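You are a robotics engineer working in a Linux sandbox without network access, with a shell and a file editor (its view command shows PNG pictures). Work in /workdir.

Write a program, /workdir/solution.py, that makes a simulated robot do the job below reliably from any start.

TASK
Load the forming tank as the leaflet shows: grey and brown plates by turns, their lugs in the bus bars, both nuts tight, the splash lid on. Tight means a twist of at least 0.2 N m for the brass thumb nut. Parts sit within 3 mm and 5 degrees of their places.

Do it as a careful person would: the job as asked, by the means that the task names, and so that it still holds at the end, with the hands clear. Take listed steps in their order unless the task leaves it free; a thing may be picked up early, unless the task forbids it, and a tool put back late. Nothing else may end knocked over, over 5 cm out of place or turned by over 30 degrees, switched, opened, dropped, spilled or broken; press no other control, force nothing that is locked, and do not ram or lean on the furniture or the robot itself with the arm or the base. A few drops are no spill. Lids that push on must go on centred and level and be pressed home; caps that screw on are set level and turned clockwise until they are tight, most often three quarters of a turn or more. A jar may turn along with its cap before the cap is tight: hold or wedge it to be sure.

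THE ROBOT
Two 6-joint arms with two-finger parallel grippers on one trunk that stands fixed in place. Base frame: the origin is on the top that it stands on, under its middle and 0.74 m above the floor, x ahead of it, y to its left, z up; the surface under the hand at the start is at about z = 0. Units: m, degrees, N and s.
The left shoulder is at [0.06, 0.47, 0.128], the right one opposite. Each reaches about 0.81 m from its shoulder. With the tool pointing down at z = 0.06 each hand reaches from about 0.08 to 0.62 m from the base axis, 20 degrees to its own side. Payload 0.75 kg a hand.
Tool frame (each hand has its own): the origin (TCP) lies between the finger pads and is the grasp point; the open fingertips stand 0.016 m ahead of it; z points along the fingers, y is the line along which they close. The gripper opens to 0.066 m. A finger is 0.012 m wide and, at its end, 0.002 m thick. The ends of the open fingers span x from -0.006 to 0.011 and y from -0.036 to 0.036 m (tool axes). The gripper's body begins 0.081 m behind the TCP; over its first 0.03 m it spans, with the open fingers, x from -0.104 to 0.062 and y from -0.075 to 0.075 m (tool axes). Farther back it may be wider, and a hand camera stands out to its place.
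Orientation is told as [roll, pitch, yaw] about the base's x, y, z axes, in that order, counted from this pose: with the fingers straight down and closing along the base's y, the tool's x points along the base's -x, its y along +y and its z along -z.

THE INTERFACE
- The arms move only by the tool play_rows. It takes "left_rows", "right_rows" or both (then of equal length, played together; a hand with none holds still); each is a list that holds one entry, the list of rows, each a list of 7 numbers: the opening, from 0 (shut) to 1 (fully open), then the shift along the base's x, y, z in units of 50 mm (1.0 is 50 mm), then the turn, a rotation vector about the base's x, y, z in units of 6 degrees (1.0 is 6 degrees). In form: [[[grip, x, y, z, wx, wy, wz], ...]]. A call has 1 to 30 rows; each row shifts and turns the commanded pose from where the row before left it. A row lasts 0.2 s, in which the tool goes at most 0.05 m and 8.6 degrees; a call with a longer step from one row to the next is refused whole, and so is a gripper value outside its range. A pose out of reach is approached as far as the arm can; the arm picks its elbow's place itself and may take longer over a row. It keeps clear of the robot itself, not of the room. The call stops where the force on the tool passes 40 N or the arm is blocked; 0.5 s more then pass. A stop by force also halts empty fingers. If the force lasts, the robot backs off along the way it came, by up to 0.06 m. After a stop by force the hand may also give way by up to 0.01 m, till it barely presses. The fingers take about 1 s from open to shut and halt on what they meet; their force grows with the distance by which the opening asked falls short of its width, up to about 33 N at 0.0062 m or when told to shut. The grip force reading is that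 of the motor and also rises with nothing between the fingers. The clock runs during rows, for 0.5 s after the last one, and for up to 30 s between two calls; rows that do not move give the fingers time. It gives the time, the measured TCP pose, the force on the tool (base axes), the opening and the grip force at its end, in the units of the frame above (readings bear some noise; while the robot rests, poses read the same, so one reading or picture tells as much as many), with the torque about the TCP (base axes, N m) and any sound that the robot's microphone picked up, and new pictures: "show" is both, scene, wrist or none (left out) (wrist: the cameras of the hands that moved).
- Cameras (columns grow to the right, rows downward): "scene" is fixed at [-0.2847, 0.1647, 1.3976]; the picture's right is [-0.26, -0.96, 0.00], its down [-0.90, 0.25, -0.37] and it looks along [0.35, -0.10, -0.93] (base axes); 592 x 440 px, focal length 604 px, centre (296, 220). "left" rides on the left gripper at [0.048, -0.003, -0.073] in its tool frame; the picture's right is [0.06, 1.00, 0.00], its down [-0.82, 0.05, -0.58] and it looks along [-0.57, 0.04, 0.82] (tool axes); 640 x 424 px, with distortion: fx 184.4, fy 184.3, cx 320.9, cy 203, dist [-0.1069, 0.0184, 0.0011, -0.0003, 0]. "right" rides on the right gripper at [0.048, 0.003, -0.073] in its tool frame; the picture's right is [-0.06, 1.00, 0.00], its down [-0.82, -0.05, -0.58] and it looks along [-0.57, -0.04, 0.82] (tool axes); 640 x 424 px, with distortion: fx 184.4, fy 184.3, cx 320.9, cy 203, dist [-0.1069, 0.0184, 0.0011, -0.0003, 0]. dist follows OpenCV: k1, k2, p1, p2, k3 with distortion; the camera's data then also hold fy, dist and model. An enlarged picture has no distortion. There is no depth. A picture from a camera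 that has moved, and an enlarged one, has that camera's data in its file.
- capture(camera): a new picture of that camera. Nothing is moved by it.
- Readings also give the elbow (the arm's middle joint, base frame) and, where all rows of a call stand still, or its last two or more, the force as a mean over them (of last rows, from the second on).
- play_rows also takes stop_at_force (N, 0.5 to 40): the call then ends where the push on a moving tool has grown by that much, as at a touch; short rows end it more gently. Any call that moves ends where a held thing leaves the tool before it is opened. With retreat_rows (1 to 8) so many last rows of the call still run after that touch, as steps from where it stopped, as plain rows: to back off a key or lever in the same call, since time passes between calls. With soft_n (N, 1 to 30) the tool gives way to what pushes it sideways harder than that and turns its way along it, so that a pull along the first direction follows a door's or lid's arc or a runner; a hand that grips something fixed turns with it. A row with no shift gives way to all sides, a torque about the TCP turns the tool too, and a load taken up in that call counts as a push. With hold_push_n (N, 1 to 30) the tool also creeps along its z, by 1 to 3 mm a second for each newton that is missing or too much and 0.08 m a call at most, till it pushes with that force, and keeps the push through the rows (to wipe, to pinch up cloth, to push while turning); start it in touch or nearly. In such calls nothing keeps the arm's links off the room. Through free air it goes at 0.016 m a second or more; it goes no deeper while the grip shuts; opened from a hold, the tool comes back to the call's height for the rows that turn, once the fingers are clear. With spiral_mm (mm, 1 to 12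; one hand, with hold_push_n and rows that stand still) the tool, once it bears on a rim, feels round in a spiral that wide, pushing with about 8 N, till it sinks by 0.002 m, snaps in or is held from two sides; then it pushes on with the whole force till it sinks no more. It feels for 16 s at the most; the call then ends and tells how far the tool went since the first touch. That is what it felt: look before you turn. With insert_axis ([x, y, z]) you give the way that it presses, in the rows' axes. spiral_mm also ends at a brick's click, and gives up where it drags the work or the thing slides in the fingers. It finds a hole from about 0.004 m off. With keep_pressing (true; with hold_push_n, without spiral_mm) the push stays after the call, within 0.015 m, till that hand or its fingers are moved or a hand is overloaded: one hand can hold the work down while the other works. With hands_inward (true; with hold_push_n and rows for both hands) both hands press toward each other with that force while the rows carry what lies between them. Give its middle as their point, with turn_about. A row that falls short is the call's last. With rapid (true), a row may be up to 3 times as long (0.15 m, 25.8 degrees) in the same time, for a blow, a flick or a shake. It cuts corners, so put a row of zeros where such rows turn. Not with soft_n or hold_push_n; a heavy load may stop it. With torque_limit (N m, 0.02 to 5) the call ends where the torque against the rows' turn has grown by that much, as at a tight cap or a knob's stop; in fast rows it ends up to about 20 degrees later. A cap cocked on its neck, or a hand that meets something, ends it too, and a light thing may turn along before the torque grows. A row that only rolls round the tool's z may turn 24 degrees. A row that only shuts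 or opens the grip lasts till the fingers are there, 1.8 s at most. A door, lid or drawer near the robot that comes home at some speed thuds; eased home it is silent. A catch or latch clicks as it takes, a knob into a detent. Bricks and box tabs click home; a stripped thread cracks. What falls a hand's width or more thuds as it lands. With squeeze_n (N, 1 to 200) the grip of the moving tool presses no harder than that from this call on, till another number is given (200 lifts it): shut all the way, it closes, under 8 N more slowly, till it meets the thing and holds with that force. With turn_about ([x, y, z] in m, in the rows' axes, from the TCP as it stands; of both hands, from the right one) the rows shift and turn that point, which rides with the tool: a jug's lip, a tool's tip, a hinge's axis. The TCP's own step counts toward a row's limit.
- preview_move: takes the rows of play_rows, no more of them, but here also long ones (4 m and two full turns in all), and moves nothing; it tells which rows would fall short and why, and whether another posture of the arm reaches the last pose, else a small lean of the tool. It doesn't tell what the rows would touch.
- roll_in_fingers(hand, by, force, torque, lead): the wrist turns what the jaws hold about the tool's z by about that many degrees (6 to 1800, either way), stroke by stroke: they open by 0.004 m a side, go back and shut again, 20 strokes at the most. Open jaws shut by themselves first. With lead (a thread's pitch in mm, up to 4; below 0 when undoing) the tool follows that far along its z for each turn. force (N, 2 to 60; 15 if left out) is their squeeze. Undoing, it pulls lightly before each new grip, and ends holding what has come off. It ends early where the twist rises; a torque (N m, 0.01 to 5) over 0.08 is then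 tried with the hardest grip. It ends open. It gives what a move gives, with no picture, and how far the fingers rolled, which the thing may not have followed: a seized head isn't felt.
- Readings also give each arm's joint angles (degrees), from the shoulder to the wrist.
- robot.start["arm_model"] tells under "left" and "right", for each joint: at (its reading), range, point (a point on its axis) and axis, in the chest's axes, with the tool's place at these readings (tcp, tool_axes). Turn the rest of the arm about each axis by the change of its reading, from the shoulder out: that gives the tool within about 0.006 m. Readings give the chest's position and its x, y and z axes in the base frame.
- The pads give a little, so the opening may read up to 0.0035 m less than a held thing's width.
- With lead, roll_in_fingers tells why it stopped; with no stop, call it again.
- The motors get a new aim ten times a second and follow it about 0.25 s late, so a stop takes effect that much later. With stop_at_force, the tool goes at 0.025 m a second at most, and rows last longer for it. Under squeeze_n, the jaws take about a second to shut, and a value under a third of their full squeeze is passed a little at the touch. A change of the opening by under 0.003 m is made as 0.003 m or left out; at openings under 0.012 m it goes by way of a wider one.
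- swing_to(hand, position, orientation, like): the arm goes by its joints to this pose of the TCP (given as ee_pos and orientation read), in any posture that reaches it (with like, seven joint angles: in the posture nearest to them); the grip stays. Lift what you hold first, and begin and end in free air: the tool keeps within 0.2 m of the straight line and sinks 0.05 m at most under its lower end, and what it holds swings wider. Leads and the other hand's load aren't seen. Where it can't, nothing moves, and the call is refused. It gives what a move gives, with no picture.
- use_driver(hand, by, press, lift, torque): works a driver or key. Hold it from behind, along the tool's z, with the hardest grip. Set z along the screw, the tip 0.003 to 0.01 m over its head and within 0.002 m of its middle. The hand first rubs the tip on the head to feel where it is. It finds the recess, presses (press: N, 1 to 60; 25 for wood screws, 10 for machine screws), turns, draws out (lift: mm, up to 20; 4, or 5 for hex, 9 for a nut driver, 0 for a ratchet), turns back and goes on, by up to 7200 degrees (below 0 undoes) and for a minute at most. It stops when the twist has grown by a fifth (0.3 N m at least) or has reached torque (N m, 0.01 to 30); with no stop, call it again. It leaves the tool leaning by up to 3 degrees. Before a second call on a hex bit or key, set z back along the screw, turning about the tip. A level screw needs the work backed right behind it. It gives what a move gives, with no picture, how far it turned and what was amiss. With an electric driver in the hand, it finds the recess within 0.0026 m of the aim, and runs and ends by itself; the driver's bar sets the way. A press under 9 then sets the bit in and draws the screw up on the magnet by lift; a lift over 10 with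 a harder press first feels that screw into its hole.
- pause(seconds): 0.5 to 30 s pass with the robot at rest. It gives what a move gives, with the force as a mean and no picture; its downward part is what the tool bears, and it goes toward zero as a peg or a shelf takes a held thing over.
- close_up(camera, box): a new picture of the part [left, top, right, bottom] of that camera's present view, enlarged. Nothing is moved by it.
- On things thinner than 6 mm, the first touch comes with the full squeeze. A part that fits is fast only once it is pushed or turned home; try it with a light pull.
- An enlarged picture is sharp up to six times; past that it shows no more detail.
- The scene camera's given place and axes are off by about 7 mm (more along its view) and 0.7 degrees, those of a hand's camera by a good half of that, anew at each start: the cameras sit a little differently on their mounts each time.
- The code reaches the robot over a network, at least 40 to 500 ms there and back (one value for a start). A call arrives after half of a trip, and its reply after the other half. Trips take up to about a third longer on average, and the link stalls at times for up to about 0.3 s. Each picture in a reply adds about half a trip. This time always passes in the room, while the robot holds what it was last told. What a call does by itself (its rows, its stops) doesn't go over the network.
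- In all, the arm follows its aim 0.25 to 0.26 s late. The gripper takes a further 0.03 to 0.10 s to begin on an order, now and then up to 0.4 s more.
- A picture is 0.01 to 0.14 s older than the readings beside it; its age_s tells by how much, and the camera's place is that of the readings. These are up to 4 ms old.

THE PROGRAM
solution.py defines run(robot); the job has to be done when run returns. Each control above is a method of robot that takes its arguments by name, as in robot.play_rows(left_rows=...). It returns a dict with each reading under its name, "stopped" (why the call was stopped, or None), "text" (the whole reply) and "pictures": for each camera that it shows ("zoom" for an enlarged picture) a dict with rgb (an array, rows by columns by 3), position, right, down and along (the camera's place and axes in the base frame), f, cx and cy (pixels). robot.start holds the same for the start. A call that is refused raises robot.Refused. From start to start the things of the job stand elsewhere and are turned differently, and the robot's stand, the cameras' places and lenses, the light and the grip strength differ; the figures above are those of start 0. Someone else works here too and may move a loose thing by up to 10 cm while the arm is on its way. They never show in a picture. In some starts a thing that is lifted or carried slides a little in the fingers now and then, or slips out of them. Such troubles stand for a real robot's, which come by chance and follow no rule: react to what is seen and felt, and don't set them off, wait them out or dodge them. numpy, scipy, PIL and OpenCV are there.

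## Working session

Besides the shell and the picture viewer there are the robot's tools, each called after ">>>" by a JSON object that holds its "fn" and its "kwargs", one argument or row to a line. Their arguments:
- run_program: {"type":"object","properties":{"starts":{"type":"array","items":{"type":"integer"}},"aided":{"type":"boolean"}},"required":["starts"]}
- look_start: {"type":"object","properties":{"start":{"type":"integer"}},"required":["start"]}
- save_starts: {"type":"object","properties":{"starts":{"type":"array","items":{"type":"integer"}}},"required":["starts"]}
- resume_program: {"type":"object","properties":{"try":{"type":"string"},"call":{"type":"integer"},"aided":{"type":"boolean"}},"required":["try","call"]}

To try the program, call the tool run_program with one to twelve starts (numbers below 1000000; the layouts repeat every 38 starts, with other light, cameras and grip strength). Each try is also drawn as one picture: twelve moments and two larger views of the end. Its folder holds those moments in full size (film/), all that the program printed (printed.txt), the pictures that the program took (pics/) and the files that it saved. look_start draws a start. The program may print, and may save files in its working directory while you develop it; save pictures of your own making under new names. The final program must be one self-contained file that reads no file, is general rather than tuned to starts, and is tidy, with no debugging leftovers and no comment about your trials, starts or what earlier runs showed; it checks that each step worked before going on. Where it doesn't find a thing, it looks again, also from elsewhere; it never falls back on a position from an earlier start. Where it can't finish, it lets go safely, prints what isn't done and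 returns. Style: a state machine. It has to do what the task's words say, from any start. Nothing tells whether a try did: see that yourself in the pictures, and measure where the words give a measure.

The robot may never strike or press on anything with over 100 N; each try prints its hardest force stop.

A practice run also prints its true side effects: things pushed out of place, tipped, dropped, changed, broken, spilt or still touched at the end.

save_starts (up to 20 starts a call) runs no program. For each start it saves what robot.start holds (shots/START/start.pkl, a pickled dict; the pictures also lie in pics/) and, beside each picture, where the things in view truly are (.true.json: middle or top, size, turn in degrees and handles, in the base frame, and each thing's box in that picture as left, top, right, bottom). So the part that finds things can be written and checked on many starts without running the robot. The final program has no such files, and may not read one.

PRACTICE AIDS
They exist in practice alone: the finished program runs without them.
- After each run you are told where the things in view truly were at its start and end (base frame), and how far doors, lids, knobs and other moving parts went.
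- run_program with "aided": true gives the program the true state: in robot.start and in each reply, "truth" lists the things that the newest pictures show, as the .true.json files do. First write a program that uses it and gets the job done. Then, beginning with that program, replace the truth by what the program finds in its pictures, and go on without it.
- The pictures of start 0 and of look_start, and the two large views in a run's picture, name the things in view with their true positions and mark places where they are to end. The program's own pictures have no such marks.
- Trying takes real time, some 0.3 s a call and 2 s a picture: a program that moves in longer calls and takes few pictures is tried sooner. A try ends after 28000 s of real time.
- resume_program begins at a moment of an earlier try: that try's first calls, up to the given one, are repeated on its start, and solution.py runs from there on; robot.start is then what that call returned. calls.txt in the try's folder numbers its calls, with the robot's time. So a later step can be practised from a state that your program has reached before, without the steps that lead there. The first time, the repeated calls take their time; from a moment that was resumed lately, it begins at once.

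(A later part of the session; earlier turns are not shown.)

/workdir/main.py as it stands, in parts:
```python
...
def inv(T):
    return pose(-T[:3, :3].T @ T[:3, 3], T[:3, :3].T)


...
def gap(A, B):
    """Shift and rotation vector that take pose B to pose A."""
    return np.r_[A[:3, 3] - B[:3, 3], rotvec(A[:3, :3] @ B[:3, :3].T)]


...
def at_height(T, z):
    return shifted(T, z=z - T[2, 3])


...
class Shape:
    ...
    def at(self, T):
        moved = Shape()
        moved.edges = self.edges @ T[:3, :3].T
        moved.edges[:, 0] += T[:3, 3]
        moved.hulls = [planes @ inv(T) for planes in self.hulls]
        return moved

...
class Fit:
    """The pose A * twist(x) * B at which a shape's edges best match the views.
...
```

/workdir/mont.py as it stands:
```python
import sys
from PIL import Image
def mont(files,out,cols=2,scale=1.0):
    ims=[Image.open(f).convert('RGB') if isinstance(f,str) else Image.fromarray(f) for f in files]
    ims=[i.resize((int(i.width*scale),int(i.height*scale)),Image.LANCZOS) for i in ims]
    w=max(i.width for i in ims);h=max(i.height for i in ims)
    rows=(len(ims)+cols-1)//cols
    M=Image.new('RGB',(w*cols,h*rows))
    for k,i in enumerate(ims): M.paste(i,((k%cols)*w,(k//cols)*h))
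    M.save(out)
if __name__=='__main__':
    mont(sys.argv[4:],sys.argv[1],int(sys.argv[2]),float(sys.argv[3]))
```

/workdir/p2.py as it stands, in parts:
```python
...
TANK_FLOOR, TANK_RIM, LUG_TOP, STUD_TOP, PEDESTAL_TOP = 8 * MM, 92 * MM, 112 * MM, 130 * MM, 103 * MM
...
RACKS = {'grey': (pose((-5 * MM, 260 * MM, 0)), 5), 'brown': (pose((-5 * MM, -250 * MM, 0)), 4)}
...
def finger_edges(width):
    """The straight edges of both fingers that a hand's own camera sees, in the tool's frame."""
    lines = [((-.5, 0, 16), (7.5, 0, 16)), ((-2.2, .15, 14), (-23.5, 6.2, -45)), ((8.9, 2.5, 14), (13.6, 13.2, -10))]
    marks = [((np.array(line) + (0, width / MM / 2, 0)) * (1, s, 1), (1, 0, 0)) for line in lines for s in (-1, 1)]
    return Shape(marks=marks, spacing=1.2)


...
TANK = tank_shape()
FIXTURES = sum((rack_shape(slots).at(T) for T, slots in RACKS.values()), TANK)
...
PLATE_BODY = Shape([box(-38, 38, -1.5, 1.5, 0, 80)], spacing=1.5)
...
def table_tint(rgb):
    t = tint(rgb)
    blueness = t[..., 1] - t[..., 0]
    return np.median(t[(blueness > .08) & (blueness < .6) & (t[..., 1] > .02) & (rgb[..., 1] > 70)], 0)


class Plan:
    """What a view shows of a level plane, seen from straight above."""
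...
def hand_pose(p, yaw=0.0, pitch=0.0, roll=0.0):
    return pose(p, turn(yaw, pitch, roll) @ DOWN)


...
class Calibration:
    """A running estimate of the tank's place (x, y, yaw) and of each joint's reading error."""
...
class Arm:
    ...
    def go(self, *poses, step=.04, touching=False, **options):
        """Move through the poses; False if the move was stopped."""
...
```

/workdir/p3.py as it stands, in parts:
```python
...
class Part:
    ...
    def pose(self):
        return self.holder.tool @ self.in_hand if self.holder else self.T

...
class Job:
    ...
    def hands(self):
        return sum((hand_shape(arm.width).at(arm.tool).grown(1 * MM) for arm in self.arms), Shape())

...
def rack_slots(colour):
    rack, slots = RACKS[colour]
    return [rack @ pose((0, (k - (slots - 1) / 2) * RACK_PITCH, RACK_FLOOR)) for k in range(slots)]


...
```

View /workdir/v/a.png

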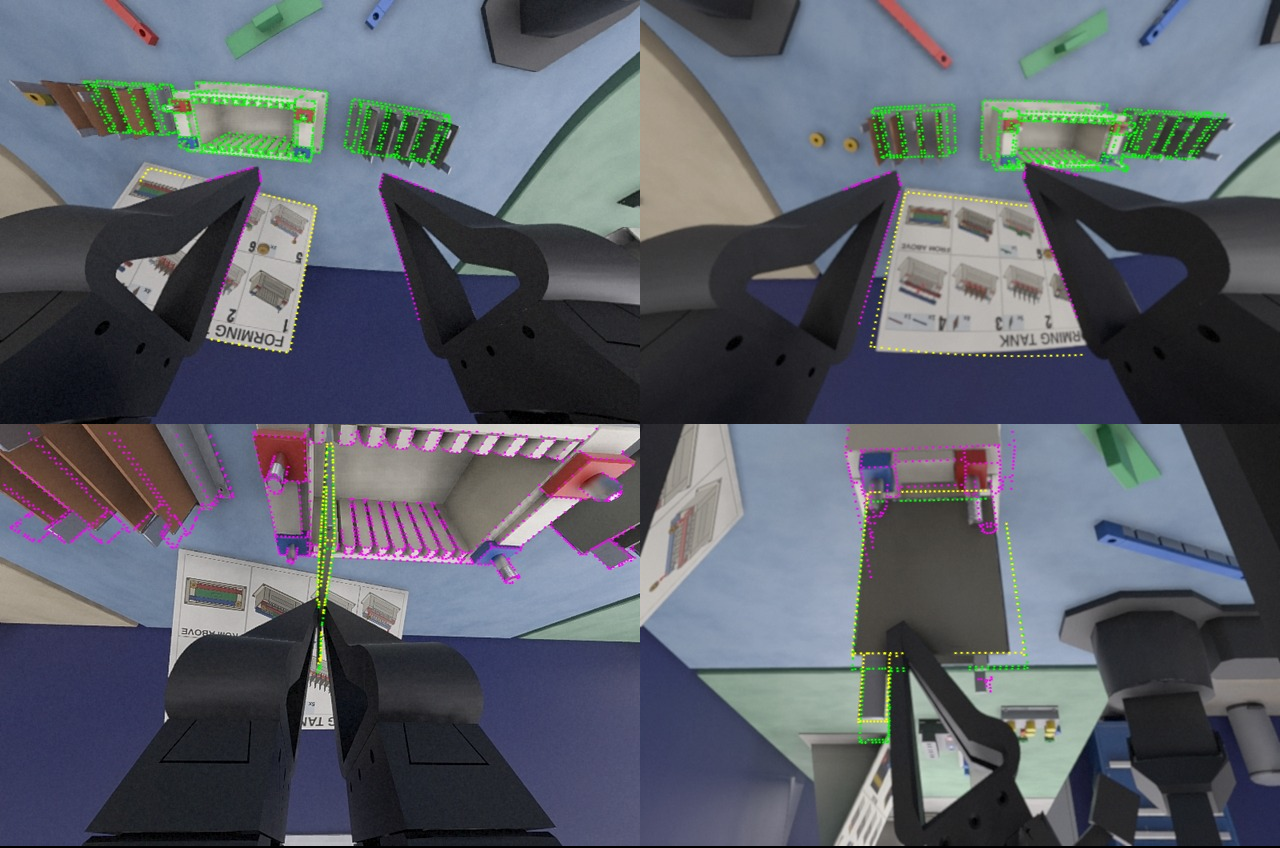

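```bash
cd /workdir && cat ml.py | head -12; cat > ft.py <<'E'
import pickle,glob,sys,time,dev,main;from main import *
np.set_printoptions(precision=1,suppress=True,linewidth=220)
main.print=lambda *a:None
def firsts(d):
    R=dev.Rec(None,d+'/log.pkl');job=Job(R)
    for arm in job.arms: arm.go(at_height(arm.tool, .3), hand_pose((.29, arm.side * .15, .3)))
    for arm in job.arms:
        view=arm.view();arm.table = table_tint(view.rgb)
        fingers = Fit([view], finger_edges(arm.width), arm.tool, (3.5, 3.5, 3.5, .3, .3, .3))
        arm.mount = inv(fingers.T) @ view.T
        view.T = arm.tool @ arm.mount
        view.screen = job.hands()
        yield job,arm,view
LOADED=sum((PLATE_BODY.at(T) for c in RACKS for T in rack_slots(c)),FIXTURES)
top = pose((0, 0, PEDESTAL_TOP))
if __name__=='__main__':
  for d in sorted(glob.glob('runs/018_*'))+sorted(glob.glob('runs/017_start[1-3]*')):
    for job,arm,view in firsts(d):
        s,tank=Plan(view, arm.table, PEDESTAL_TOP).tank()
        out=[]
        for shape,sig,n in ((FIXTURES,(5,5,10,3,3,2),3000),(LOADED,(5,5,10,3,3,2),3000),(TANK,(5,5,10,3,3,2),3000),(LOADED,(6,6,14,4,4,3),30000)):
            f=Fit([view],shape,tank@top,sig,inv(top),search=n);out.append(f)
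        print(d[5:],arm.name[0],'%.2f'%s,[round(float(f.score),2) for f in out],out[-1].x/Calibration.UNIT,'|',[round(float(np.abs(gap(f.T@top,out[-1].T@top)/Calibration.UNIT).max()),1) for f in out[:-1]],flush=True)
E
python3 ft.py
```

```text
import sys,pickle;from main import *
np.set_printoptions(precision=2,suppress=True,linewidth=220)
def load(run):
    f=open(f'runs/{run}/log.pkl','rb');L=[pickle.load(f)]
    while 1:
        try:L.append(pickle.load(f))
        except EOFError:return L
if __name__=='__main__':
  L=load(sys.argv[1]);a,b=int(sys.argv[2]),int(sys.argv[3])
  for i,(name,k,r,ex) in enumerate(L[1:],1):
    if a<=i<=b and name=='play_rows':
        h='left' if 'left_rows' in k else 'right';s=1 if h=='left' else -1;aim,lead,bias,q0,tool,*who=ex[h];q=np.delete(r[h+'_joint angles'],2)
018_start12 l 0.86 [0.6, 0.64, 0.71, 0.64] [-1.5 -1.1  3.5 -3.5  2.9 -0.2] | [1.6, 0.1, 0.2]
018_start12 r 0.80 [0.65, 0.68, 0.73, 0.68] [0.3 4.1 1.7 0.7 2.3 0.4] | [0.8, 0.1, 0.4]
018_start14 l 0.61 [0.49, 0.59, 0.61, 0.59] [  3.1 -11.4  -8.5   2.8  -2.7   1.5] | [7.8, 0.0, 0.7]
018_start14 r 0.57 [0.62, 0.64, 0.7, 0.65] [ 1.3 13.  -6.  -1.8  1.6  0.7] | [0.9, 0.0, 0.4]
018_start15 l 0.87 [0.62, 0.65, 0.7, 0.65] [-0.2 -4.1  1.8 -1.8 -1.3  0.1] | [0.4, 0.0, 0.4]
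018_start15 r 0.76 [0.6, 0.69, 0.75, 0.69] [-0.4  2.5  3.   1.3  0.5 -1. ] | [0.4, 0.0, 0.3]
018_start16 l 0.43 [0.51, 0.63, 0.65, 0.63] [ 10.1  -8.5 -26.    6.1  -4.8   2.7] | [14.6, 0.2, 0.9]
018_start16 r 0.69 [0.56, 0.62, 0.7, 0.62] [ 1.7  3.  -1.9 -0.1  1.3  0.8] | [1.2, 0.0, 0.3]
018_start17 l 0.78 [0.58, 0.64, 0.69, 0.64] [ 0.6 -1.7 -1.8 -0.8 -0.3  0.4] | [1.3, 0.0, 0.1]
018_start17 r 0.60 [0.57, 0.6, 0.65, 0.6] [ 2.5 11.7 -3.7 -0.5  1.4 -0.7] | [0.6, 0.1, 0.9]
018_start18 l 0.71 [0.55, 0.6, 0.67, 0.6] [-0.1 -0.3  0.2 -0.9  0.3  0.5] | [1.3, 0.1, 1.2]
018_start18 r 0.48 [0.64, 0.67, 0.73, 0.67] [ -1.2  14.7 -12.   -2.7  -1.1   0.2] | [0.8, 0.1, 1.0]
018_start20 l 0.90 [0.57, 0.61, 0.65, 0.61] [-1.9 -4.7  1.8 -1.4 -1.7 -0.4] | [1.2, 0.1, 0.3]
018_start20 r 0.81 [0.58, 0.66, 0.74, 0.66] [-0.2  0.5  3.1  2.3 -0.7  0.6] | [3.6, 0.3, 0.1]
018_start22 l 0.84 [0.62, 0.65, 0.71, 0.65] [-0.4 -2.9  2.1 -1.9 -1.8 -0.3] | [0.7, 0.0, 0.5]
018_start22 r 0.69 [0.64, 0.69, 0.76, 0.7] [-1.8 10.3 -2.   0.2 -1.2 -0.2] | [0.2, 0.0, 0.1]
018_start30 l 0.64 [0.63, 0.68, 0.74, 0.68] [ -0.5 -12.5  -9.3   1.8   0.8  -1. ] | [0.8, 0.0, 0.5]
018_start30 r 0.64 [0.6, 0.67, 0.72, 0.67] [-1.3  9.1 -0.4 -0.2  1.8  0.1] | [0.9, 0.1, 0.8]
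018_start5 l 0.66 [0.52, 0.63, 0.66, 0.63] [  1.2 -12.   -9.4   1.6   0.6   0.1] | [6.2, 0.0, 0.3]
018_start5 r 0.82 [0.6, 0.66, 0.74, 0.66] [-1.   0.5  5.3  2.3  0.5  0.6] | [0.7, 0.1, 0.3]
018_start7 l 0.72 [0.59, 0.64, 0.69, 0.64] [ 1.9 -2.  -4.9  1.3 -0.7  0.9] | [0.9, 0.0, 0.2]
018_start7 r 0.42 [0.58, 0.6, 0.64, 0.6] [  3.3  16.1 -14.9  -4.4  -2.6  -0.6] | [1.1, 0.1, 1.5]
018_start9 l 0.69 [0.6, 0.65, 0.7, 0.65] [ 2.  -1.  -5.4  1.2  0.5  0.8] | [1.8, 0.0, 0.3]
018_start9 r 0.72 [0.6, 0.63, 0.7, 0.63] [-0.2  1.8  5.5  2.2  0.9 -0.2] | [0.4, 0.0, 0.4]
017_start10 l 0.68 [0.6, 0.65, 0.73, 0.65] [-1.1 -0.8 -1.1 -0.2  0.3 -1.1] | [0.9, 0.0, 0.4]
017_start10 r 0.53 [0.66, 0.69, 0.76, 0.69] [ -1.4  14.  -10.5  -1.6  -2.   -0.6] | [0.8, 0.0, 0.9]
017_start11 l 0.67 [0.55, 0.61, 0.64, 0.61] [ 1.  -1.3 -6.3  1.3 -1.   0.5] | [1.6, 0.0, 0.8]
017_start11 r 0.71 [0.61, 0.65, 0.71, 0.64] [1.2 5.4 1.3 0.9 0.  0.9] | [0.7, 0.0, 0.3]
017_start13 l 0.87 [0.57, 0.63, 0.7, 0.63] [-0.   0.8  7.  -2.5  3.2 -0.3] | [0.7, 0.0, 0.5]
017_start13 r 0.69 [0.65, 0.69, 0.73, 0.69] [ 0.4 -8.9 16.2  3.8  3.1  1.5] | [0.4, 0.0, 0.9]
017_start16 l 0.43 [0.6, 0.62, 0.64, 0.62] [ 10.   -9.  -25.4   6.1  -4.8   2.6] | [1.7, 0.2, 0.5]
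017_start16 r 0.70 [0.58, 0.63, 0.7, 0.63] [ 1.3  1.1 -1.7 -0.2  1.4  0.8] | [1.5, 0.0, 0.4]
017_start2 l 0.82 [0.62, 0.65, 0.69, 0.65] [-0.1 -4.  -1.5 -0.4  0.1  0.1] | [0.6, 0.0, 0.2]
017_start2 r 0.63 [0.59, 0.66, 0.71, 0.66] [ 0.3 10.1 -4.7 -0.7 -2.7  0.8] | [0.4, 0.0, 0.1]
017_start21 l 0.82 [0.59, 0.64, 0.66, 0.64] [-0.1  0.2  3.2 -1.9 -0.4  0.1] | [2.0, 0.0, 0.7]
017_start21 r 0.66 [0.61, 0.65, 0.7, 0.65] [ 0.6 10.4 -1.9 -0.  -2.3  0.5] | [0.7, 0.1, 0.3]
017_start3 l 0.63 [0.59, 0.63, 0.68, 0.63] [  2.2 -10.7  -7.6   1.7  -0.3  -0.5] | [0.7, 0.0, 0.4]
017_start3 r 0.72 [0.59, 0.61, 0.7, 0.61] [1.1 5.2 1.2 0.6 1.9 1.1] | [0.9, 0.0, 0.3]
```

```bash
cd /workdir && grep -h "spot<" runs/018_start20/fits.txt | awk '$1>300 && $1<372' | cut -c1-200; grep -h "spot<" runs/018_start18/fits.txt | awk '$1>280' | cut -c1-200; python3 mont.py v/a.png 2 1 runs/018_start20/fits/032[89].jpg runs/018_start20/fits/0332.jpg runs/018_start18/fits/031[0-4].jpg; sed -n '/MOVED \[ 12.2/,$p' runs/018_start18/log.txt | head -40 | cut -c1-150
```

```text
327 spot<fetch [327] [0.87] [70] x [24.48  0.12 -0.5   0.    0.    0.18] sig [28.73  4.    3.    0.7   0.7   2.5 ] left [4.12 0.28 1.69 0.7  0.67 0.26] 0.1s
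328 spot<fetch [328] [0.72] [80] x [ 0.96 -0.06 -0.27 -0.    0.04 -0.04] sig [28.24  4.    3.    0.7   0.7   2.5 ] left [4.87 0.3  1.68 0.7  0.67 0.25] 0.1s
329 spot<fetch [329] [0.75] [77] x [ 1.41  0.05 -0.36 -0.    0.04  0.23] sig [27.92  4.    3.    0.7   0.7   2.5 ] left [4.63 0.3  1.68 0.7  0.68 0.26] 0.1s
331 spot<fetch [331] [0.87] [72] x [31.1   0.02 -0.94  0.01 -0.01 -0.01] sig [36.19  4.    3.    0.7   0.7   2.5 ] left [3.39 0.27 1.68 0.7  0.67 0.26] 0.1s
332 spot<fetch [332] [0.87] [74] x [30.46 -0.09 -1.27  0.   -0.06 -0.05] sig [36.2  4.   3.   0.7  0.7  2.5] left [3.39 0.27 1.68 0.7  0.67 0.26] 0.1s
334 spot<fetch [334] [0.7] [82] x [ 0.54  0.07 -0.02 -0.    0.2   0.21] sig [25.45  4.    3.    0.7   0.7   2.5 ] left [0.96 0.31 1.22 0.7  0.57 0.25] 0.1s
335 spot<fetch [335] [0.87] [76] x [20.04  0.09 -0.78  0.   -0.03  0.19] sig [25.12  4.    3.    0.7   0.7   2.5 ] left [4.22 0.28 1.67 0.7  0.67 0.25] 0.1s
336 spot<fetch [336] [0.72] [82] x [-2.77  0.01 -0.62  0.01  0.1   0.23] sig [24.64  4.    3.    0.7   0.7   2.5 ] left [4.57 0.31 1.64 0.7  0.67 0.25] 0.1s
337 spot<fetch [337] [0.69] [87] x [ 0.44  0.02 -0.24 -0.    0.24  0.25] sig [24.96  4.    3.    0.7   0.7   2.5 ] left [1.15 0.3  1.25 0.7  0.58 0.23] 0.1s
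339 spot<fetch [339] [0.75] [73] x [ 6.58 -0.11 -1.19  0.    0.09 -0.12] sig [35.15  4.    3.    0.7   0.7   2.5 ] left [4.16 0.29 1.68 0.7  0.68 0.27] 0.1s
366 spot<fetch [366] [0.91] [123] x [-4.1  -0.08  1.28 -0.01  0.06 -0.03] sig [7.88 4.   3.   0.7  0.7  2.5 ] left [0.36 0.26 0.95 0.7  0.59 0.16] 0.1s
367 spot<fetch [367] [0.92] [123] x [-4.01 -0.12  1.37 -0.01  0.01 -0.07] sig [7.88 4.   3.   0.7  0.7  2.5 ] left [0.36 0.26 0.93 0.7  0.59 0.16] 0.1s
283 spot<fetch [283] [0.88] [140] x [ 0.26 -0.28 -1.18  0.    0.26 -0.02] sig [4.17 4.   3.   0.7  0.7  2.5 ] left [0.27 0.28 0.86 0.7  0.52 0.16] 0.1s
284 spot<fetch [284] [0.87] [142] x [-0.07 -0.24 -1.01 -0.01  0.22  0.13] sig [4.39 4.   3.   0.7  0.7  2.5 ] left [0.28 0.28 0.87 0.7  0.52 0.16] 0.1s
286 spot<fetch [286] [0.88] [106] x [ 7.87 -0.25 -1.26  0.02  0.06 -0.01] sig [12.73  4.    3.    0.7   0.7   2.5 ] left [0.39 0.27 0.95 0.7  0.63 0.18] 0.1s
309 spot<fetch [309] [0.77] [99] x [ 1.26  0.65 -1.96  0.22 -0.05 -0.02] sig [17.45  4.    3.    0.7   0.7   2.5 ] left [0.74 0.27 1.35 0.64 0.57 0.22] 0.1s
310 spot<fetch [310] [0.74] [104] x [ 1.13  0.32 -1.1   0.14 -0.06  0.06] sig [18.01  4.    3.    0.7   0.7   2.5 ] left [0.65 0.27 1.53 0.64 0.62 0.22] 0.1s
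312 spot<fetch [312] [0.94] [73] x [25.38 -0.03 -0.5  -0.   -0.03 -0.17] sig [29.7  4.   3.   0.7  0.7  2.5] left [3.63 0.28 1.72 0.7  0.67 0.26] 0.1s
313 spot<fetch [313] [0.77] [79] x [ 2.06 -0.   -0.28  0.    0.04 -0.18] sig [30.06  4.    3.    0.7   0.7   2.5 ] left [4.3  0.31 1.71 0.7  0.67 0.27] 0.1s
314 spot<fetch [314] [0.91] [74] x [25.18 -0.02 -0.52 -0.01 -0.06 -0.15] sig [30.06  4.    3.    0.7   0.7   2.5 ] left [3.78 0.28 1.73 0.7  0.67 0.26] 0.1s
315 spot<fetch [315] [0.77] [79] x [ 2.66  0.07 -0.39  0.   -0.03 -0.11] sig [30.12  4.    3.    0.7   0.7   2.5 ] left [4.24 0.31 1.7  0.7  0.67 0.27] 0.1s
[310 418s] MOVED [ 12.2  -8.8  -2.3   0.5   0.4 179.6]
[310 418s] MOVE right red bar -> red bar 11.4 [ 90. -28.   0.] 180
[319 427s] grip 0.0158 [ 0.  -0.3 -0.5 -0.3 -0.2  0.2]
[323 434s] SLID 0.55 0.66 [-16.8  -0.3  -3.   -0.   -2.   -0.6]
[323 434s] miss [  1.3 -18.8   0.4   1.2  -0.4  -0.3]
[328 438s] miss [-0.2 -1.8 -2.7 -0.5  0.   0.3]
[334 443s] miss [-0.3 -1.  -1.  -0.   0.1  0.2]
[337 445s] miss [ 0.3 -2.3  0.2 -0.1  0.1 -0.1]
[343 450s] miss [-0.6  0.1 -0.5 -0.1 -0.   0.2]
[344 452s] lower 119 [-0.4  0.3  5.8  0.4 -0.2  0.1] [0.  1.5 0.5]
[346 452s] entered [-0.4  2.6 -4.1 -1.7 -0.2  0.1] -1.0
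[349 454s] miss [ 0.4  2.2 -1.9 -2.2 -0.2 -0.2]
[355 459s] miss [ 0.3 -0.7 -0.2  0.1 -0.3  0.1]
[356 462s] lower 119 [ 0.7 -1.1  7.4  0.8 -0.3 -0. ] [0.4 0.  0.2]
[358 462s] entered [ 0.8  1.9 -3.6 -0.2 -0.4 -0.1] -3.1
[361 464s] miss [ 1.5 -3.7  0.9 -1.4 -0.5 -0. ]
[367 469s] miss [ 0.7 -0.6 -0.3 -0.1  0.1 -0.3]
[368 471s] lower 119 [ 0.4  0.1  4.4  0.3 -0.1  0.1] [0.7 2.  0.3]
[370 471s] entered [ 0.1 -1.4 -6.7 -3.2 -0.2  0.2] -1.0
[373 473s] miss [-0.7 -3.2 -4.2 -4.   0.1  0.2]
[378 477s] miss [ 0.5 -0.9  2.1  0.4  0.2 -0.2]
[384 482s] miss [ 0.5  1.2 -1.1  0.2 -0.  -0.3]
[388 485s] miss [-0.1 -0.3 -1.8 -0.1 -0.1  0.1]
[389 487s] lower 119 [ 0.4  1.6  5.3  0.7 -0.3  0.1] [-0.1  0.6  1.3]
[391 487s] entered [ 0.5  2.2 -4.9 -1.9 -0.3  0.1] -1.4
[392 490s] Trouble: the red bar does not go in
[395 491s] miss [ 0.7 -0.6  5.7  0.  -0.1  0.2]
[400 495s] miss [-0.7  0.2 -0.3  0.   0.3  0.2]
[401 498s] lower 119 [-0.6  1.   2.6  0.3 -0.1 -0.1] [0.5 1.1 0.3]
[403 498s] entered [ 0.1  1.4 -6.7 -3.1 -0.1 -0.2] -1.2
[406 500s] miss [-1.   0.4 -4.6 -3.9  0.2  0.1]
[410 503s] miss [ 0.4 -0.5 -0.6  0.   0.   0. ]
[411 505s] lower 119 [ 0.2 -0.5  8.6  0.7 -0.3  0.2] [-0.3  0.7  1.1]
[413 505s] entered [ 0.3 -0.1 -2.5 -0.3 -0.3  0.1] -1.9
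[416 507s] miss [-0.1 -1.8  1.2 -0.9 -0.4  0.5]
[419 509s] miss [ 0.1  0.2 -0.1  0.3 -0.2 -0.2]
[420 511s] lower 119 [-0.5 -0.3  7.8  0.8 -0.3  0.1] [0.3 1.2 0.9]
[422 511s] entered [-0.2 -0.  -2.8 -0.6 -0.4  0.1] -1.6
[425 513s] miss [ 0.  -1.  -1.  -0.9 -0.2  0. ]
[429 516s] miss [ 0.4  0.3  1.1  0.2 -0.2 -0.1]
```

View /workdir/v/a.png

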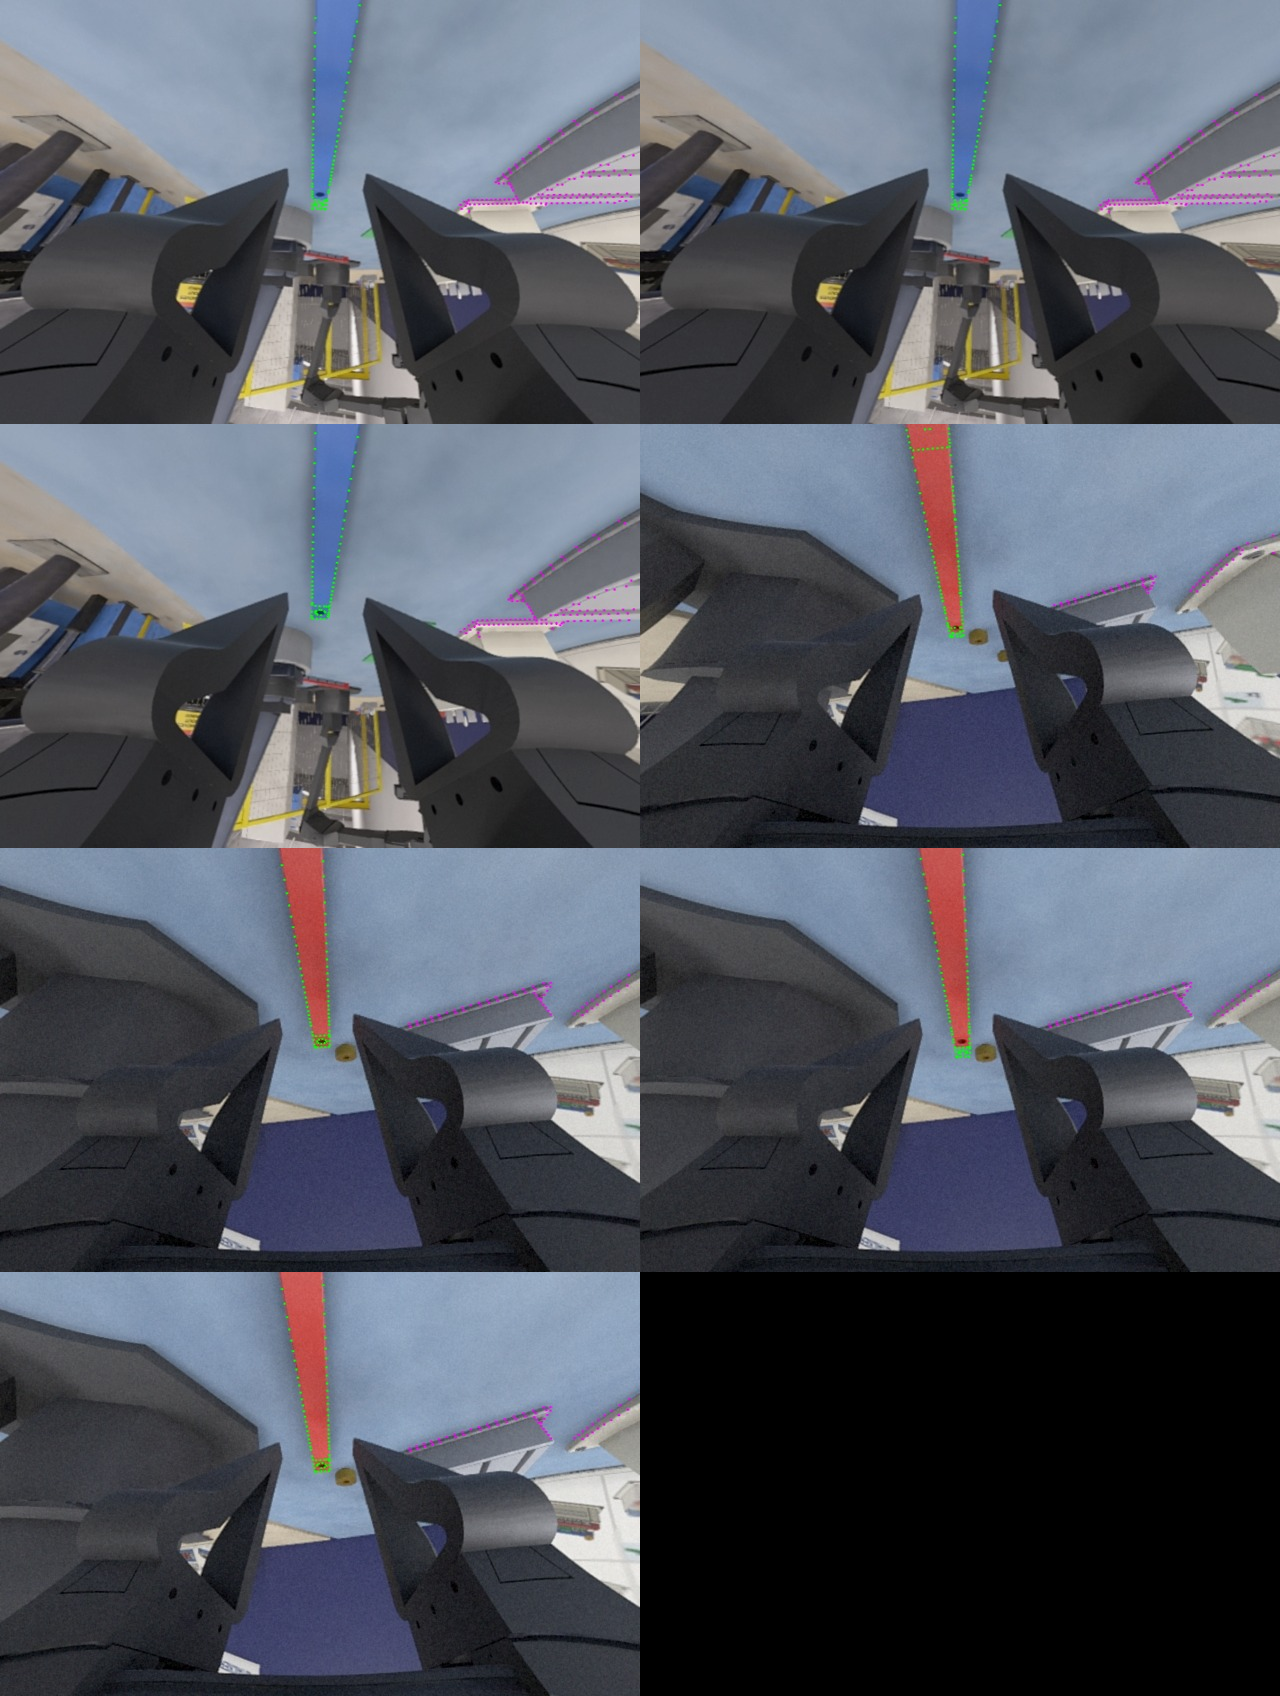

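```bash
cd /workdir && awk '$1>=319 && $1<=358' runs/018_start18/fits.txt | cut -c1-190 | head -40; python3 mont.py v/a.png 2 1 runs/018_start18/fits/034[2356].jpg; grep -n "red bar" -A45 runs/018_start9/log.txt | sed -n 1,50p | cut -c1-120
```

```text
322 look<watch [322] [0.72] [296] x [-1.31  0.77 -1.52  0.33  0.14  0.21] sig [1.82 1.45 2.32 0.42 0.41 0.42] left [0.31 0.25 0.25 0.15 0.19 0.16] 0.2s
323 look<watch [323] [0.72] [805] x [ 0.64 -1.37  0.3  -0.14 -0.1   0.11] sig [1.55 1.51 2.11 0.43 0.44 0.44] left [0.41 0.48 0.49 0.05 0.16 0.06] 0.2s
323 measure<watch [322, 323] [0.59 0.54] [72, 167] x [-2.07 -0.59 -2.18  0.01  0.19 -0.16] sig [3.  1.  2.5 0.3 2.  0.7] left [0.62 0.09 0.26 0.29 0.11 0.08] 0.1s
323 measure<watch [322, 323] [0.48 0.75] [77, 154] x [-16.83  -0.26  -3.02  -0.01  -2.    -0.57] sig [10.5   1.    8.75  0.3   7.    0.7 ] left [0.57 0.08 0.23 0.28 0.09 0.07] 0.1s
327 look<watch [327] [0.73] [323] x [ 0.05 -0.64 -0.26  0.12 -0.04  0.12] sig [1.75 1.43 2.26 0.41 0.41 0.41] left [0.29 0.23 0.24 0.14 0.19 0.17] 0.2s
328 look<watch [328] [0.73] [772] x [ 0.2   0.09  0.09 -0.01  0.   -0.03] sig [1.52 1.49 2.07 0.42 0.43 0.43] left [0.41 0.49 0.5  0.05 0.17 0.06] 0.2s
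328 measure<watch [327, 328] [0.62 0.74] [73, 161] x [-2.28 -0.41 -0.92  0.02 -0.04 -0.3 ] sig [3.  1.  2.5 0.3 2.  0.7] left [0.58 0.08 0.26 0.29 0.1  0.07] 0.1s
328 measure<watch [327, 328] [0.64 0.75] [71, 161] x [-3.96 -0.34 -1.64  0.02  0.13 -0.25] sig [10.5   1.    8.75  0.3   7.    0.7 ] left [0.69 0.07 0.3  0.29 0.11 0.07] 0.1s
333 look<watch [333] [0.74] [324] x [-0.46 -0.08  0.11  0.12  0.03  0.05] sig [1.69 1.43 2.22 0.41 0.41 0.41] left [0.29 0.22 0.24 0.12 0.19 0.15] 0.3s
334 look<watch [334] [0.72] [785] x [ 0.07 -0.15 -0.08  0.    0.    0.01] sig [1.5  1.48 2.05 0.42 0.43 0.43] left [0.41 0.48 0.5  0.05 0.16 0.06] 0.3s
334 measure<watch [333, 334] [0.63 0.74] [71, 161] x [-0.62 -0.37 -0.15  0.03 -0.06 -0.25] sig [3.  1.  2.5 0.3 2.  0.7] left [0.63 0.07 0.28 0.29 0.1  0.07] 0.3s
334 measure<watch [333, 334] [0.64 0.75] [71, 161] x [-1.76 -0.32 -0.64  0.04  0.05 -0.21] sig [10.5   1.    8.75  0.3   7.    0.7 ] left [0.67 0.07 0.29 0.29 0.1  0.07] 0.2s
336 look<watch [336] [0.72] [307] x [ 0.06 -0.12  0.45  0.08 -0.02 -0.17] sig [1.65 1.43 2.2  0.41 0.41 0.41] left [0.3  0.23 0.25 0.12 0.19 0.15] 0.2s
337 look<watch [337] [0.72] [781] x [ 0.07 -0.11 -0.12 -0.01  0.03  0.  ] sig [1.48 1.47 2.03 0.41 0.43 0.43] left [0.41 0.48 0.5  0.05 0.16 0.06] 0.3s
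337 measure<watch [336, 337] [0.62 0.77] [72, 165] x [-2.25 -0.51 -0.73 -0.02  0.16 -0.42] sig [3.  1.  2.5 0.3 2.  0.7] left [0.6  0.07 0.26 0.28 0.1  0.07] 0.1s
337 measure<watch [336, 337] [0.64 0.77] [71, 164] x [-2.49 -0.49 -0.83 -0.02  0.18 -0.42] sig [10.5   1.    8.75  0.3   7.    0.7 ] left [0.63 0.07 0.27 0.28 0.1  0.07] 0.1s
342 look<watch [342] [0.73] [319] x [ 0.38  0.24 -0.45 -0.01 -0.04  0.24] sig [1.64 1.43 2.18 0.41 0.41 0.41] left [0.31 0.24 0.27 0.14 0.19 0.15] 0.3s
343 look<watch [343] [0.72] [788] x [ 0.06  0.05  0.03  0.01  0.   -0.  ] sig [1.47 1.46 2.02 0.41 0.43 0.43] left [0.41 0.49 0.5  0.05 0.16 0.06] 0.3s
343 measure<watch [342, 343] [0.6  0.75] [75, 165] x [ 0.36 -0.3   0.    0.04 -0.06 -0.15] sig [3.  1.  2.5 0.3 2.  0.7] left [0.59 0.07 0.26 0.29 0.09 0.07] 0.1s
343 measure<watch [342, 343] [0.59 0.73] [77, 164] x [ 2.33 -0.38  0.85  0.04 -0.24 -0.22] sig [10.5   1.    8.75  0.3   7.    0.7 ] left [0.56 0.07 0.25 0.29 0.09 0.07] 0.1s
345 look<watch [345] [0.73] [326] x [-0.02  0.08  0.53  0.   -0.08 -0.05] sig [1.62 1.43 2.18 0.41 0.41 0.41] left [0.28 0.2  0.22 0.12 0.18 0.15] 0.4s
346 look<watch [346] [0.74] [739] x [ 0.08 -0.24 -0.16  0.01 -0.    0.  ] sig [1.47 1.46 2.02 0.41 0.42 0.43] left [0.42 0.5  0.53 0.05 0.16 0.06] 0.3s
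346 measure<watch [345, 346] [0.65 0.76] [71, 161] x [ 2.9  -0.31  0.8   0.05  2.13 -0.14] sig [3.  1.  2.5 0.3 2.  0.7] left [0.51 0.07 0.23 0.28 0.1  0.07] 0.1s
346 measure<watch [345, 346] [0.65 0.77] [70, 162] x [ 3.06 -0.31  0.87  0.04  2.14 -0.15] sig [10.5   1.    8.75  0.3   7.    0.7 ] left [0.51 0.07 0.23 0.28 0.1  0.07] 0.1s
348 look<watch [348] [0.74] [301] x [-0.14 -0.2  -0.22  0.05  0.07  0.03] sig [1.61 1.43 2.17 0.41 0.41 0.41] left [0.3  0.24 0.26 0.14 0.19 0.16] 0.2s
349 look<watch [349] [0.75] [719] x [-0.1   0.06 -0.08 -0.02  0.01  0.02] sig [1.46 1.45 2.01 0.41 0.42 0.42] left [0.43 0.5  0.52 0.05 0.17 0.06] 0.2s
349 measure<watch [348, 349] [0.63 0.79] [77, 163] x [-0.64 -0.34  0.03 -0.01  0.19 -0.14] sig [3.  1.  2.5 0.3 2.  0.7] left [0.48 0.07 0.23 0.28 0.09 0.07] 0.1s
349 measure<watch [348, 349] [0.63 0.8 ] [77, 164] x [-0.67 -0.34  0.02 -0.    0.19 -0.14] sig [10.5   1.    8.75  0.3   7.    0.7 ] left [0.49 0.07 0.24 0.28 0.09 0.07] 0.1s
354 look<watch [354] [0.72] [285] x [ 0.13  0.24 -0.02 -0.01  0.   -0.09] sig [1.61 1.43 2.17 0.41 0.41 0.41] left [0.31 0.28 0.27 0.16 0.19 0.17] 0.3s
355 look<watch [355] [0.73] [773] x [ 0.18  0.1   0.06  0.01  0.04 -0.02] sig [1.46 1.45 2.01 0.41 0.42 0.42] left [0.41 0.49 0.5  0.05 0.16 0.06] 0.4s
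355 measure<watch [354, 355] [0.61 0.77] [70, 161] x [-0.3  -0.43 -0.18 -0.01 -0.04 -0.21] sig [3.  1.  2.5 0.3 2.  0.7] left [0.62 0.07 0.26 0.28 0.1  0.07] 0.2s
355 measure<watch [354, 355] [0.64 0.79] [69, 160] x [-2.13 -0.36 -0.95 -0.01  0.13 -0.14] sig [10.5   1.    8.75  0.3   7.    0.7 ] left [0.68 0.07 0.29 0.28 0.1  0.07] 0.2s
357 look<watch [357] [0.74] [324] x [-0.05 -0.21  0.93 -0.14  0.27 -0.05] sig [1.6  1.43 2.17 0.41 0.41 0.41] left [0.25 0.21 0.19 0.14 0.18 0.15] 0.3s
358 look<watch [358] [0.75] [721] x [-0.01 -0.14 -0.06  0.02  0.    0.02] sig [1.45 1.45 2.01 0.41 0.42 0.42] left [0.41 0.48 0.51 0.05 0.16 0.06] 0.3s
358 measure<watch [357, 358] [0.68 0.73] [71, 164] x [ 3.08 -0.46  0.56  0.08  1.19 -0.33] sig [3.  1.  2.5 0.3 2.  0.7] left [0.46 0.07 0.21 0.28 0.1  0.07] 0.2s
358 measure<watch [357, 358] [0.68 0.73] [71, 166] x [ 3.16 -0.45  0.57  0.09  1.19 -0.34] sig [10.5   1.    8.75  0.3   7.    0.7 ] left [0.47 0.07 0.21 0.28 0.1  0.07] 0.2s
104:[285 403s] MOVE right red bar -> red bar 2.1 [ 90. -10.   0.] 0
105-[293 416s] grip 0.0159 [-0.3  0.1 -1.3 -0.1 -0.2 -0.1]
106-[297 420s] miss [ 1.7  5.9  2.   0.1 -0.   0.3]
107-[303 426s] miss [-0.7 -2.6 -0.8 -1.9  0.2 -0. ]
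108-[309 430s] miss [ 0.8 -0.7  2.2  0.1 -0.3 -0.1]
109-[315 436s] miss [-0.4  0.5  1.   0.1  0.  -0.4]
110-[316 438s] lower 119 [ 0.7  1.7  4.4  0.7 -0.2  0.2] [3.2 4.3 9.9]
111-[318 438s] entered [-0.1  1.9 -7.3 -3.4 -0.2  0.2] -1.2
112-[321 440s] miss [-0.2 -0.6  1.  -3.7 -0.2  0.3]
113-[327 445s] miss [ 1.1  0.5  1.8  0.3 -0.   0.1]
114-[332 449s] miss [-0.3  0.3  1.9  0.2  0.1 -0.1]
115-[333 451s] lower 119 [-0.9  1.5  3.3  0.6 -0.  -0.2] [1.6 2.4 7. ]
116-[335 451s] entered [-0.5  0.7 -7.5 -3.5 -0.1 -0.1] -1.3
117-[338 454s] miss [-1.4 -0.5 -1.1 -3.7  0.2 -0.2]
118-[343 458s] miss [-1.3 -1.3 -0.9 -0.2 -0.1  0.1]
119-[349 462s] miss [ 1.2 -0.2  0.   0.  -0.2 -0.1]
120-[353 466s] miss [-0.4 -0.6 -0.  -0.   0.  -0.1]
121-[354 468s] lower 119 [ 0.1  1.   3.2  0.3 -0.1  0.1] [ 0.1 -1.9  3.7]
122-[356 468s] entered [ 0.6  1.5 -7.8 -3.5 -0.2  0. ] -1.4
123-[359 470s] miss [ 1.7  1.4 -0.5 -3.9 -0.1 -0. ]
124-[364 474s] miss [ 0.  -0.5 -1.4  0.  -0.   0. ]
125-[365 477s] lower 119 [-0.3  0.4  5.8  0.8 -0.2 -0.1] [ 0.2  1.8 -0.4]
126-[367 477s] entered [-0.1  0.4 -5.9 -2.6 -0.1 -0.2] -1.3
127:[368 479s] Trouble: the red bar does not go in
128-[371 481s] miss [ 1.1 -0.   2.  -0.2 -0.1 -0.3]
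129-[377 486s] miss [ 0.4 -2.2  4.6  0.2 -0.  -0.3]
130-[383 490s] miss [ 0.4  2.2  1.5  0.3 -0.1  0.3]
131-[387 494s] miss [-0.5 -0.6 -1.1 -0.4  0.2  0. ]
132-[388 496s] lower 119 [-0.6  0.6  3.8  0.3 -0.1  0.2] [ 1.1 -0.4  2.7]
133-[390 496s] entered [-0.3  1.4 -7.1 -3.4 -0.3  0.1] -1.0
134-[393 498s] miss [-1.9  0.7 -3.4 -3.8  0.4  0.3]
135-[399 503s] miss [ 0.6 -1.1  0.2  0.1 -0.3 -0.1]
136-[405 508s] miss [-0.6 -0.8 -0.9 -0.3  0.4  0.1]
137-[406 511s] lower 119 [ 1.1  0.9  4.   0.7 -0.3 -0.1] [0.6 0.1 2.5]
138-[408 511s] entered [ 1.1  2.3 -6.9 -3.3 -0.6 -0.1] -0.9
139-[411 513s] miss [ 2.   2.7 -2.8 -3.8 -0.8 -0.3]
140-[417 518s] miss [ 0.6  0.6  1.   0.5 -0.1 -0.3]
141-[418 520s] lower 119 [ 0.6  0.   6.7  0.7 -0.5 -0.1] [ 0.3  0.9 -0.1]
142-[420 520s] entered [ 0.3 -2.3 -5.4 -2.1 -0.5  0. ] -1.6
143-[423 522s] miss [ 1.  -3.6 -0.1 -2.3 -0.7 -0.1]
144-[429 527s] miss [ 0.9  0.1  3.6  0.5 -0.5  0.2]
145-[434 531s] miss [ 0.4  0.4  2.6  0.3  0.1 -0.1]
146-[435 534s] lower 119 [ 0.3  0.7  3.1  0.3 -0.3 -0.2] [1.  0.3 1.9]
147-[437 534s] entered [ 0.6  2.8 -7.6 -3.5 -0.2 -0. ] -1.3
148:[438 536s] Trouble: the red bar does not go in
149-[441 538s] miss [ 0.3 -1.2  3.  -0.1 -0.2 -0.2]
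150-[446 542s] miss [ 0.   0.1  1.1  0.2 -0.1  0. ]
151-[447 544s] lower 119 [ 0.8  0.9  3.6  0.3 -0.2 -0. ] [-0.6 -1.3  1.7]
152-[449 544s] entered [ 1.1  0.8 -7.7 -3.5 -0.2  0.1] -1.3
153-[452 546s] miss [ 1.5  0.8 -4.6 -4.4  0.2  0.2]
```

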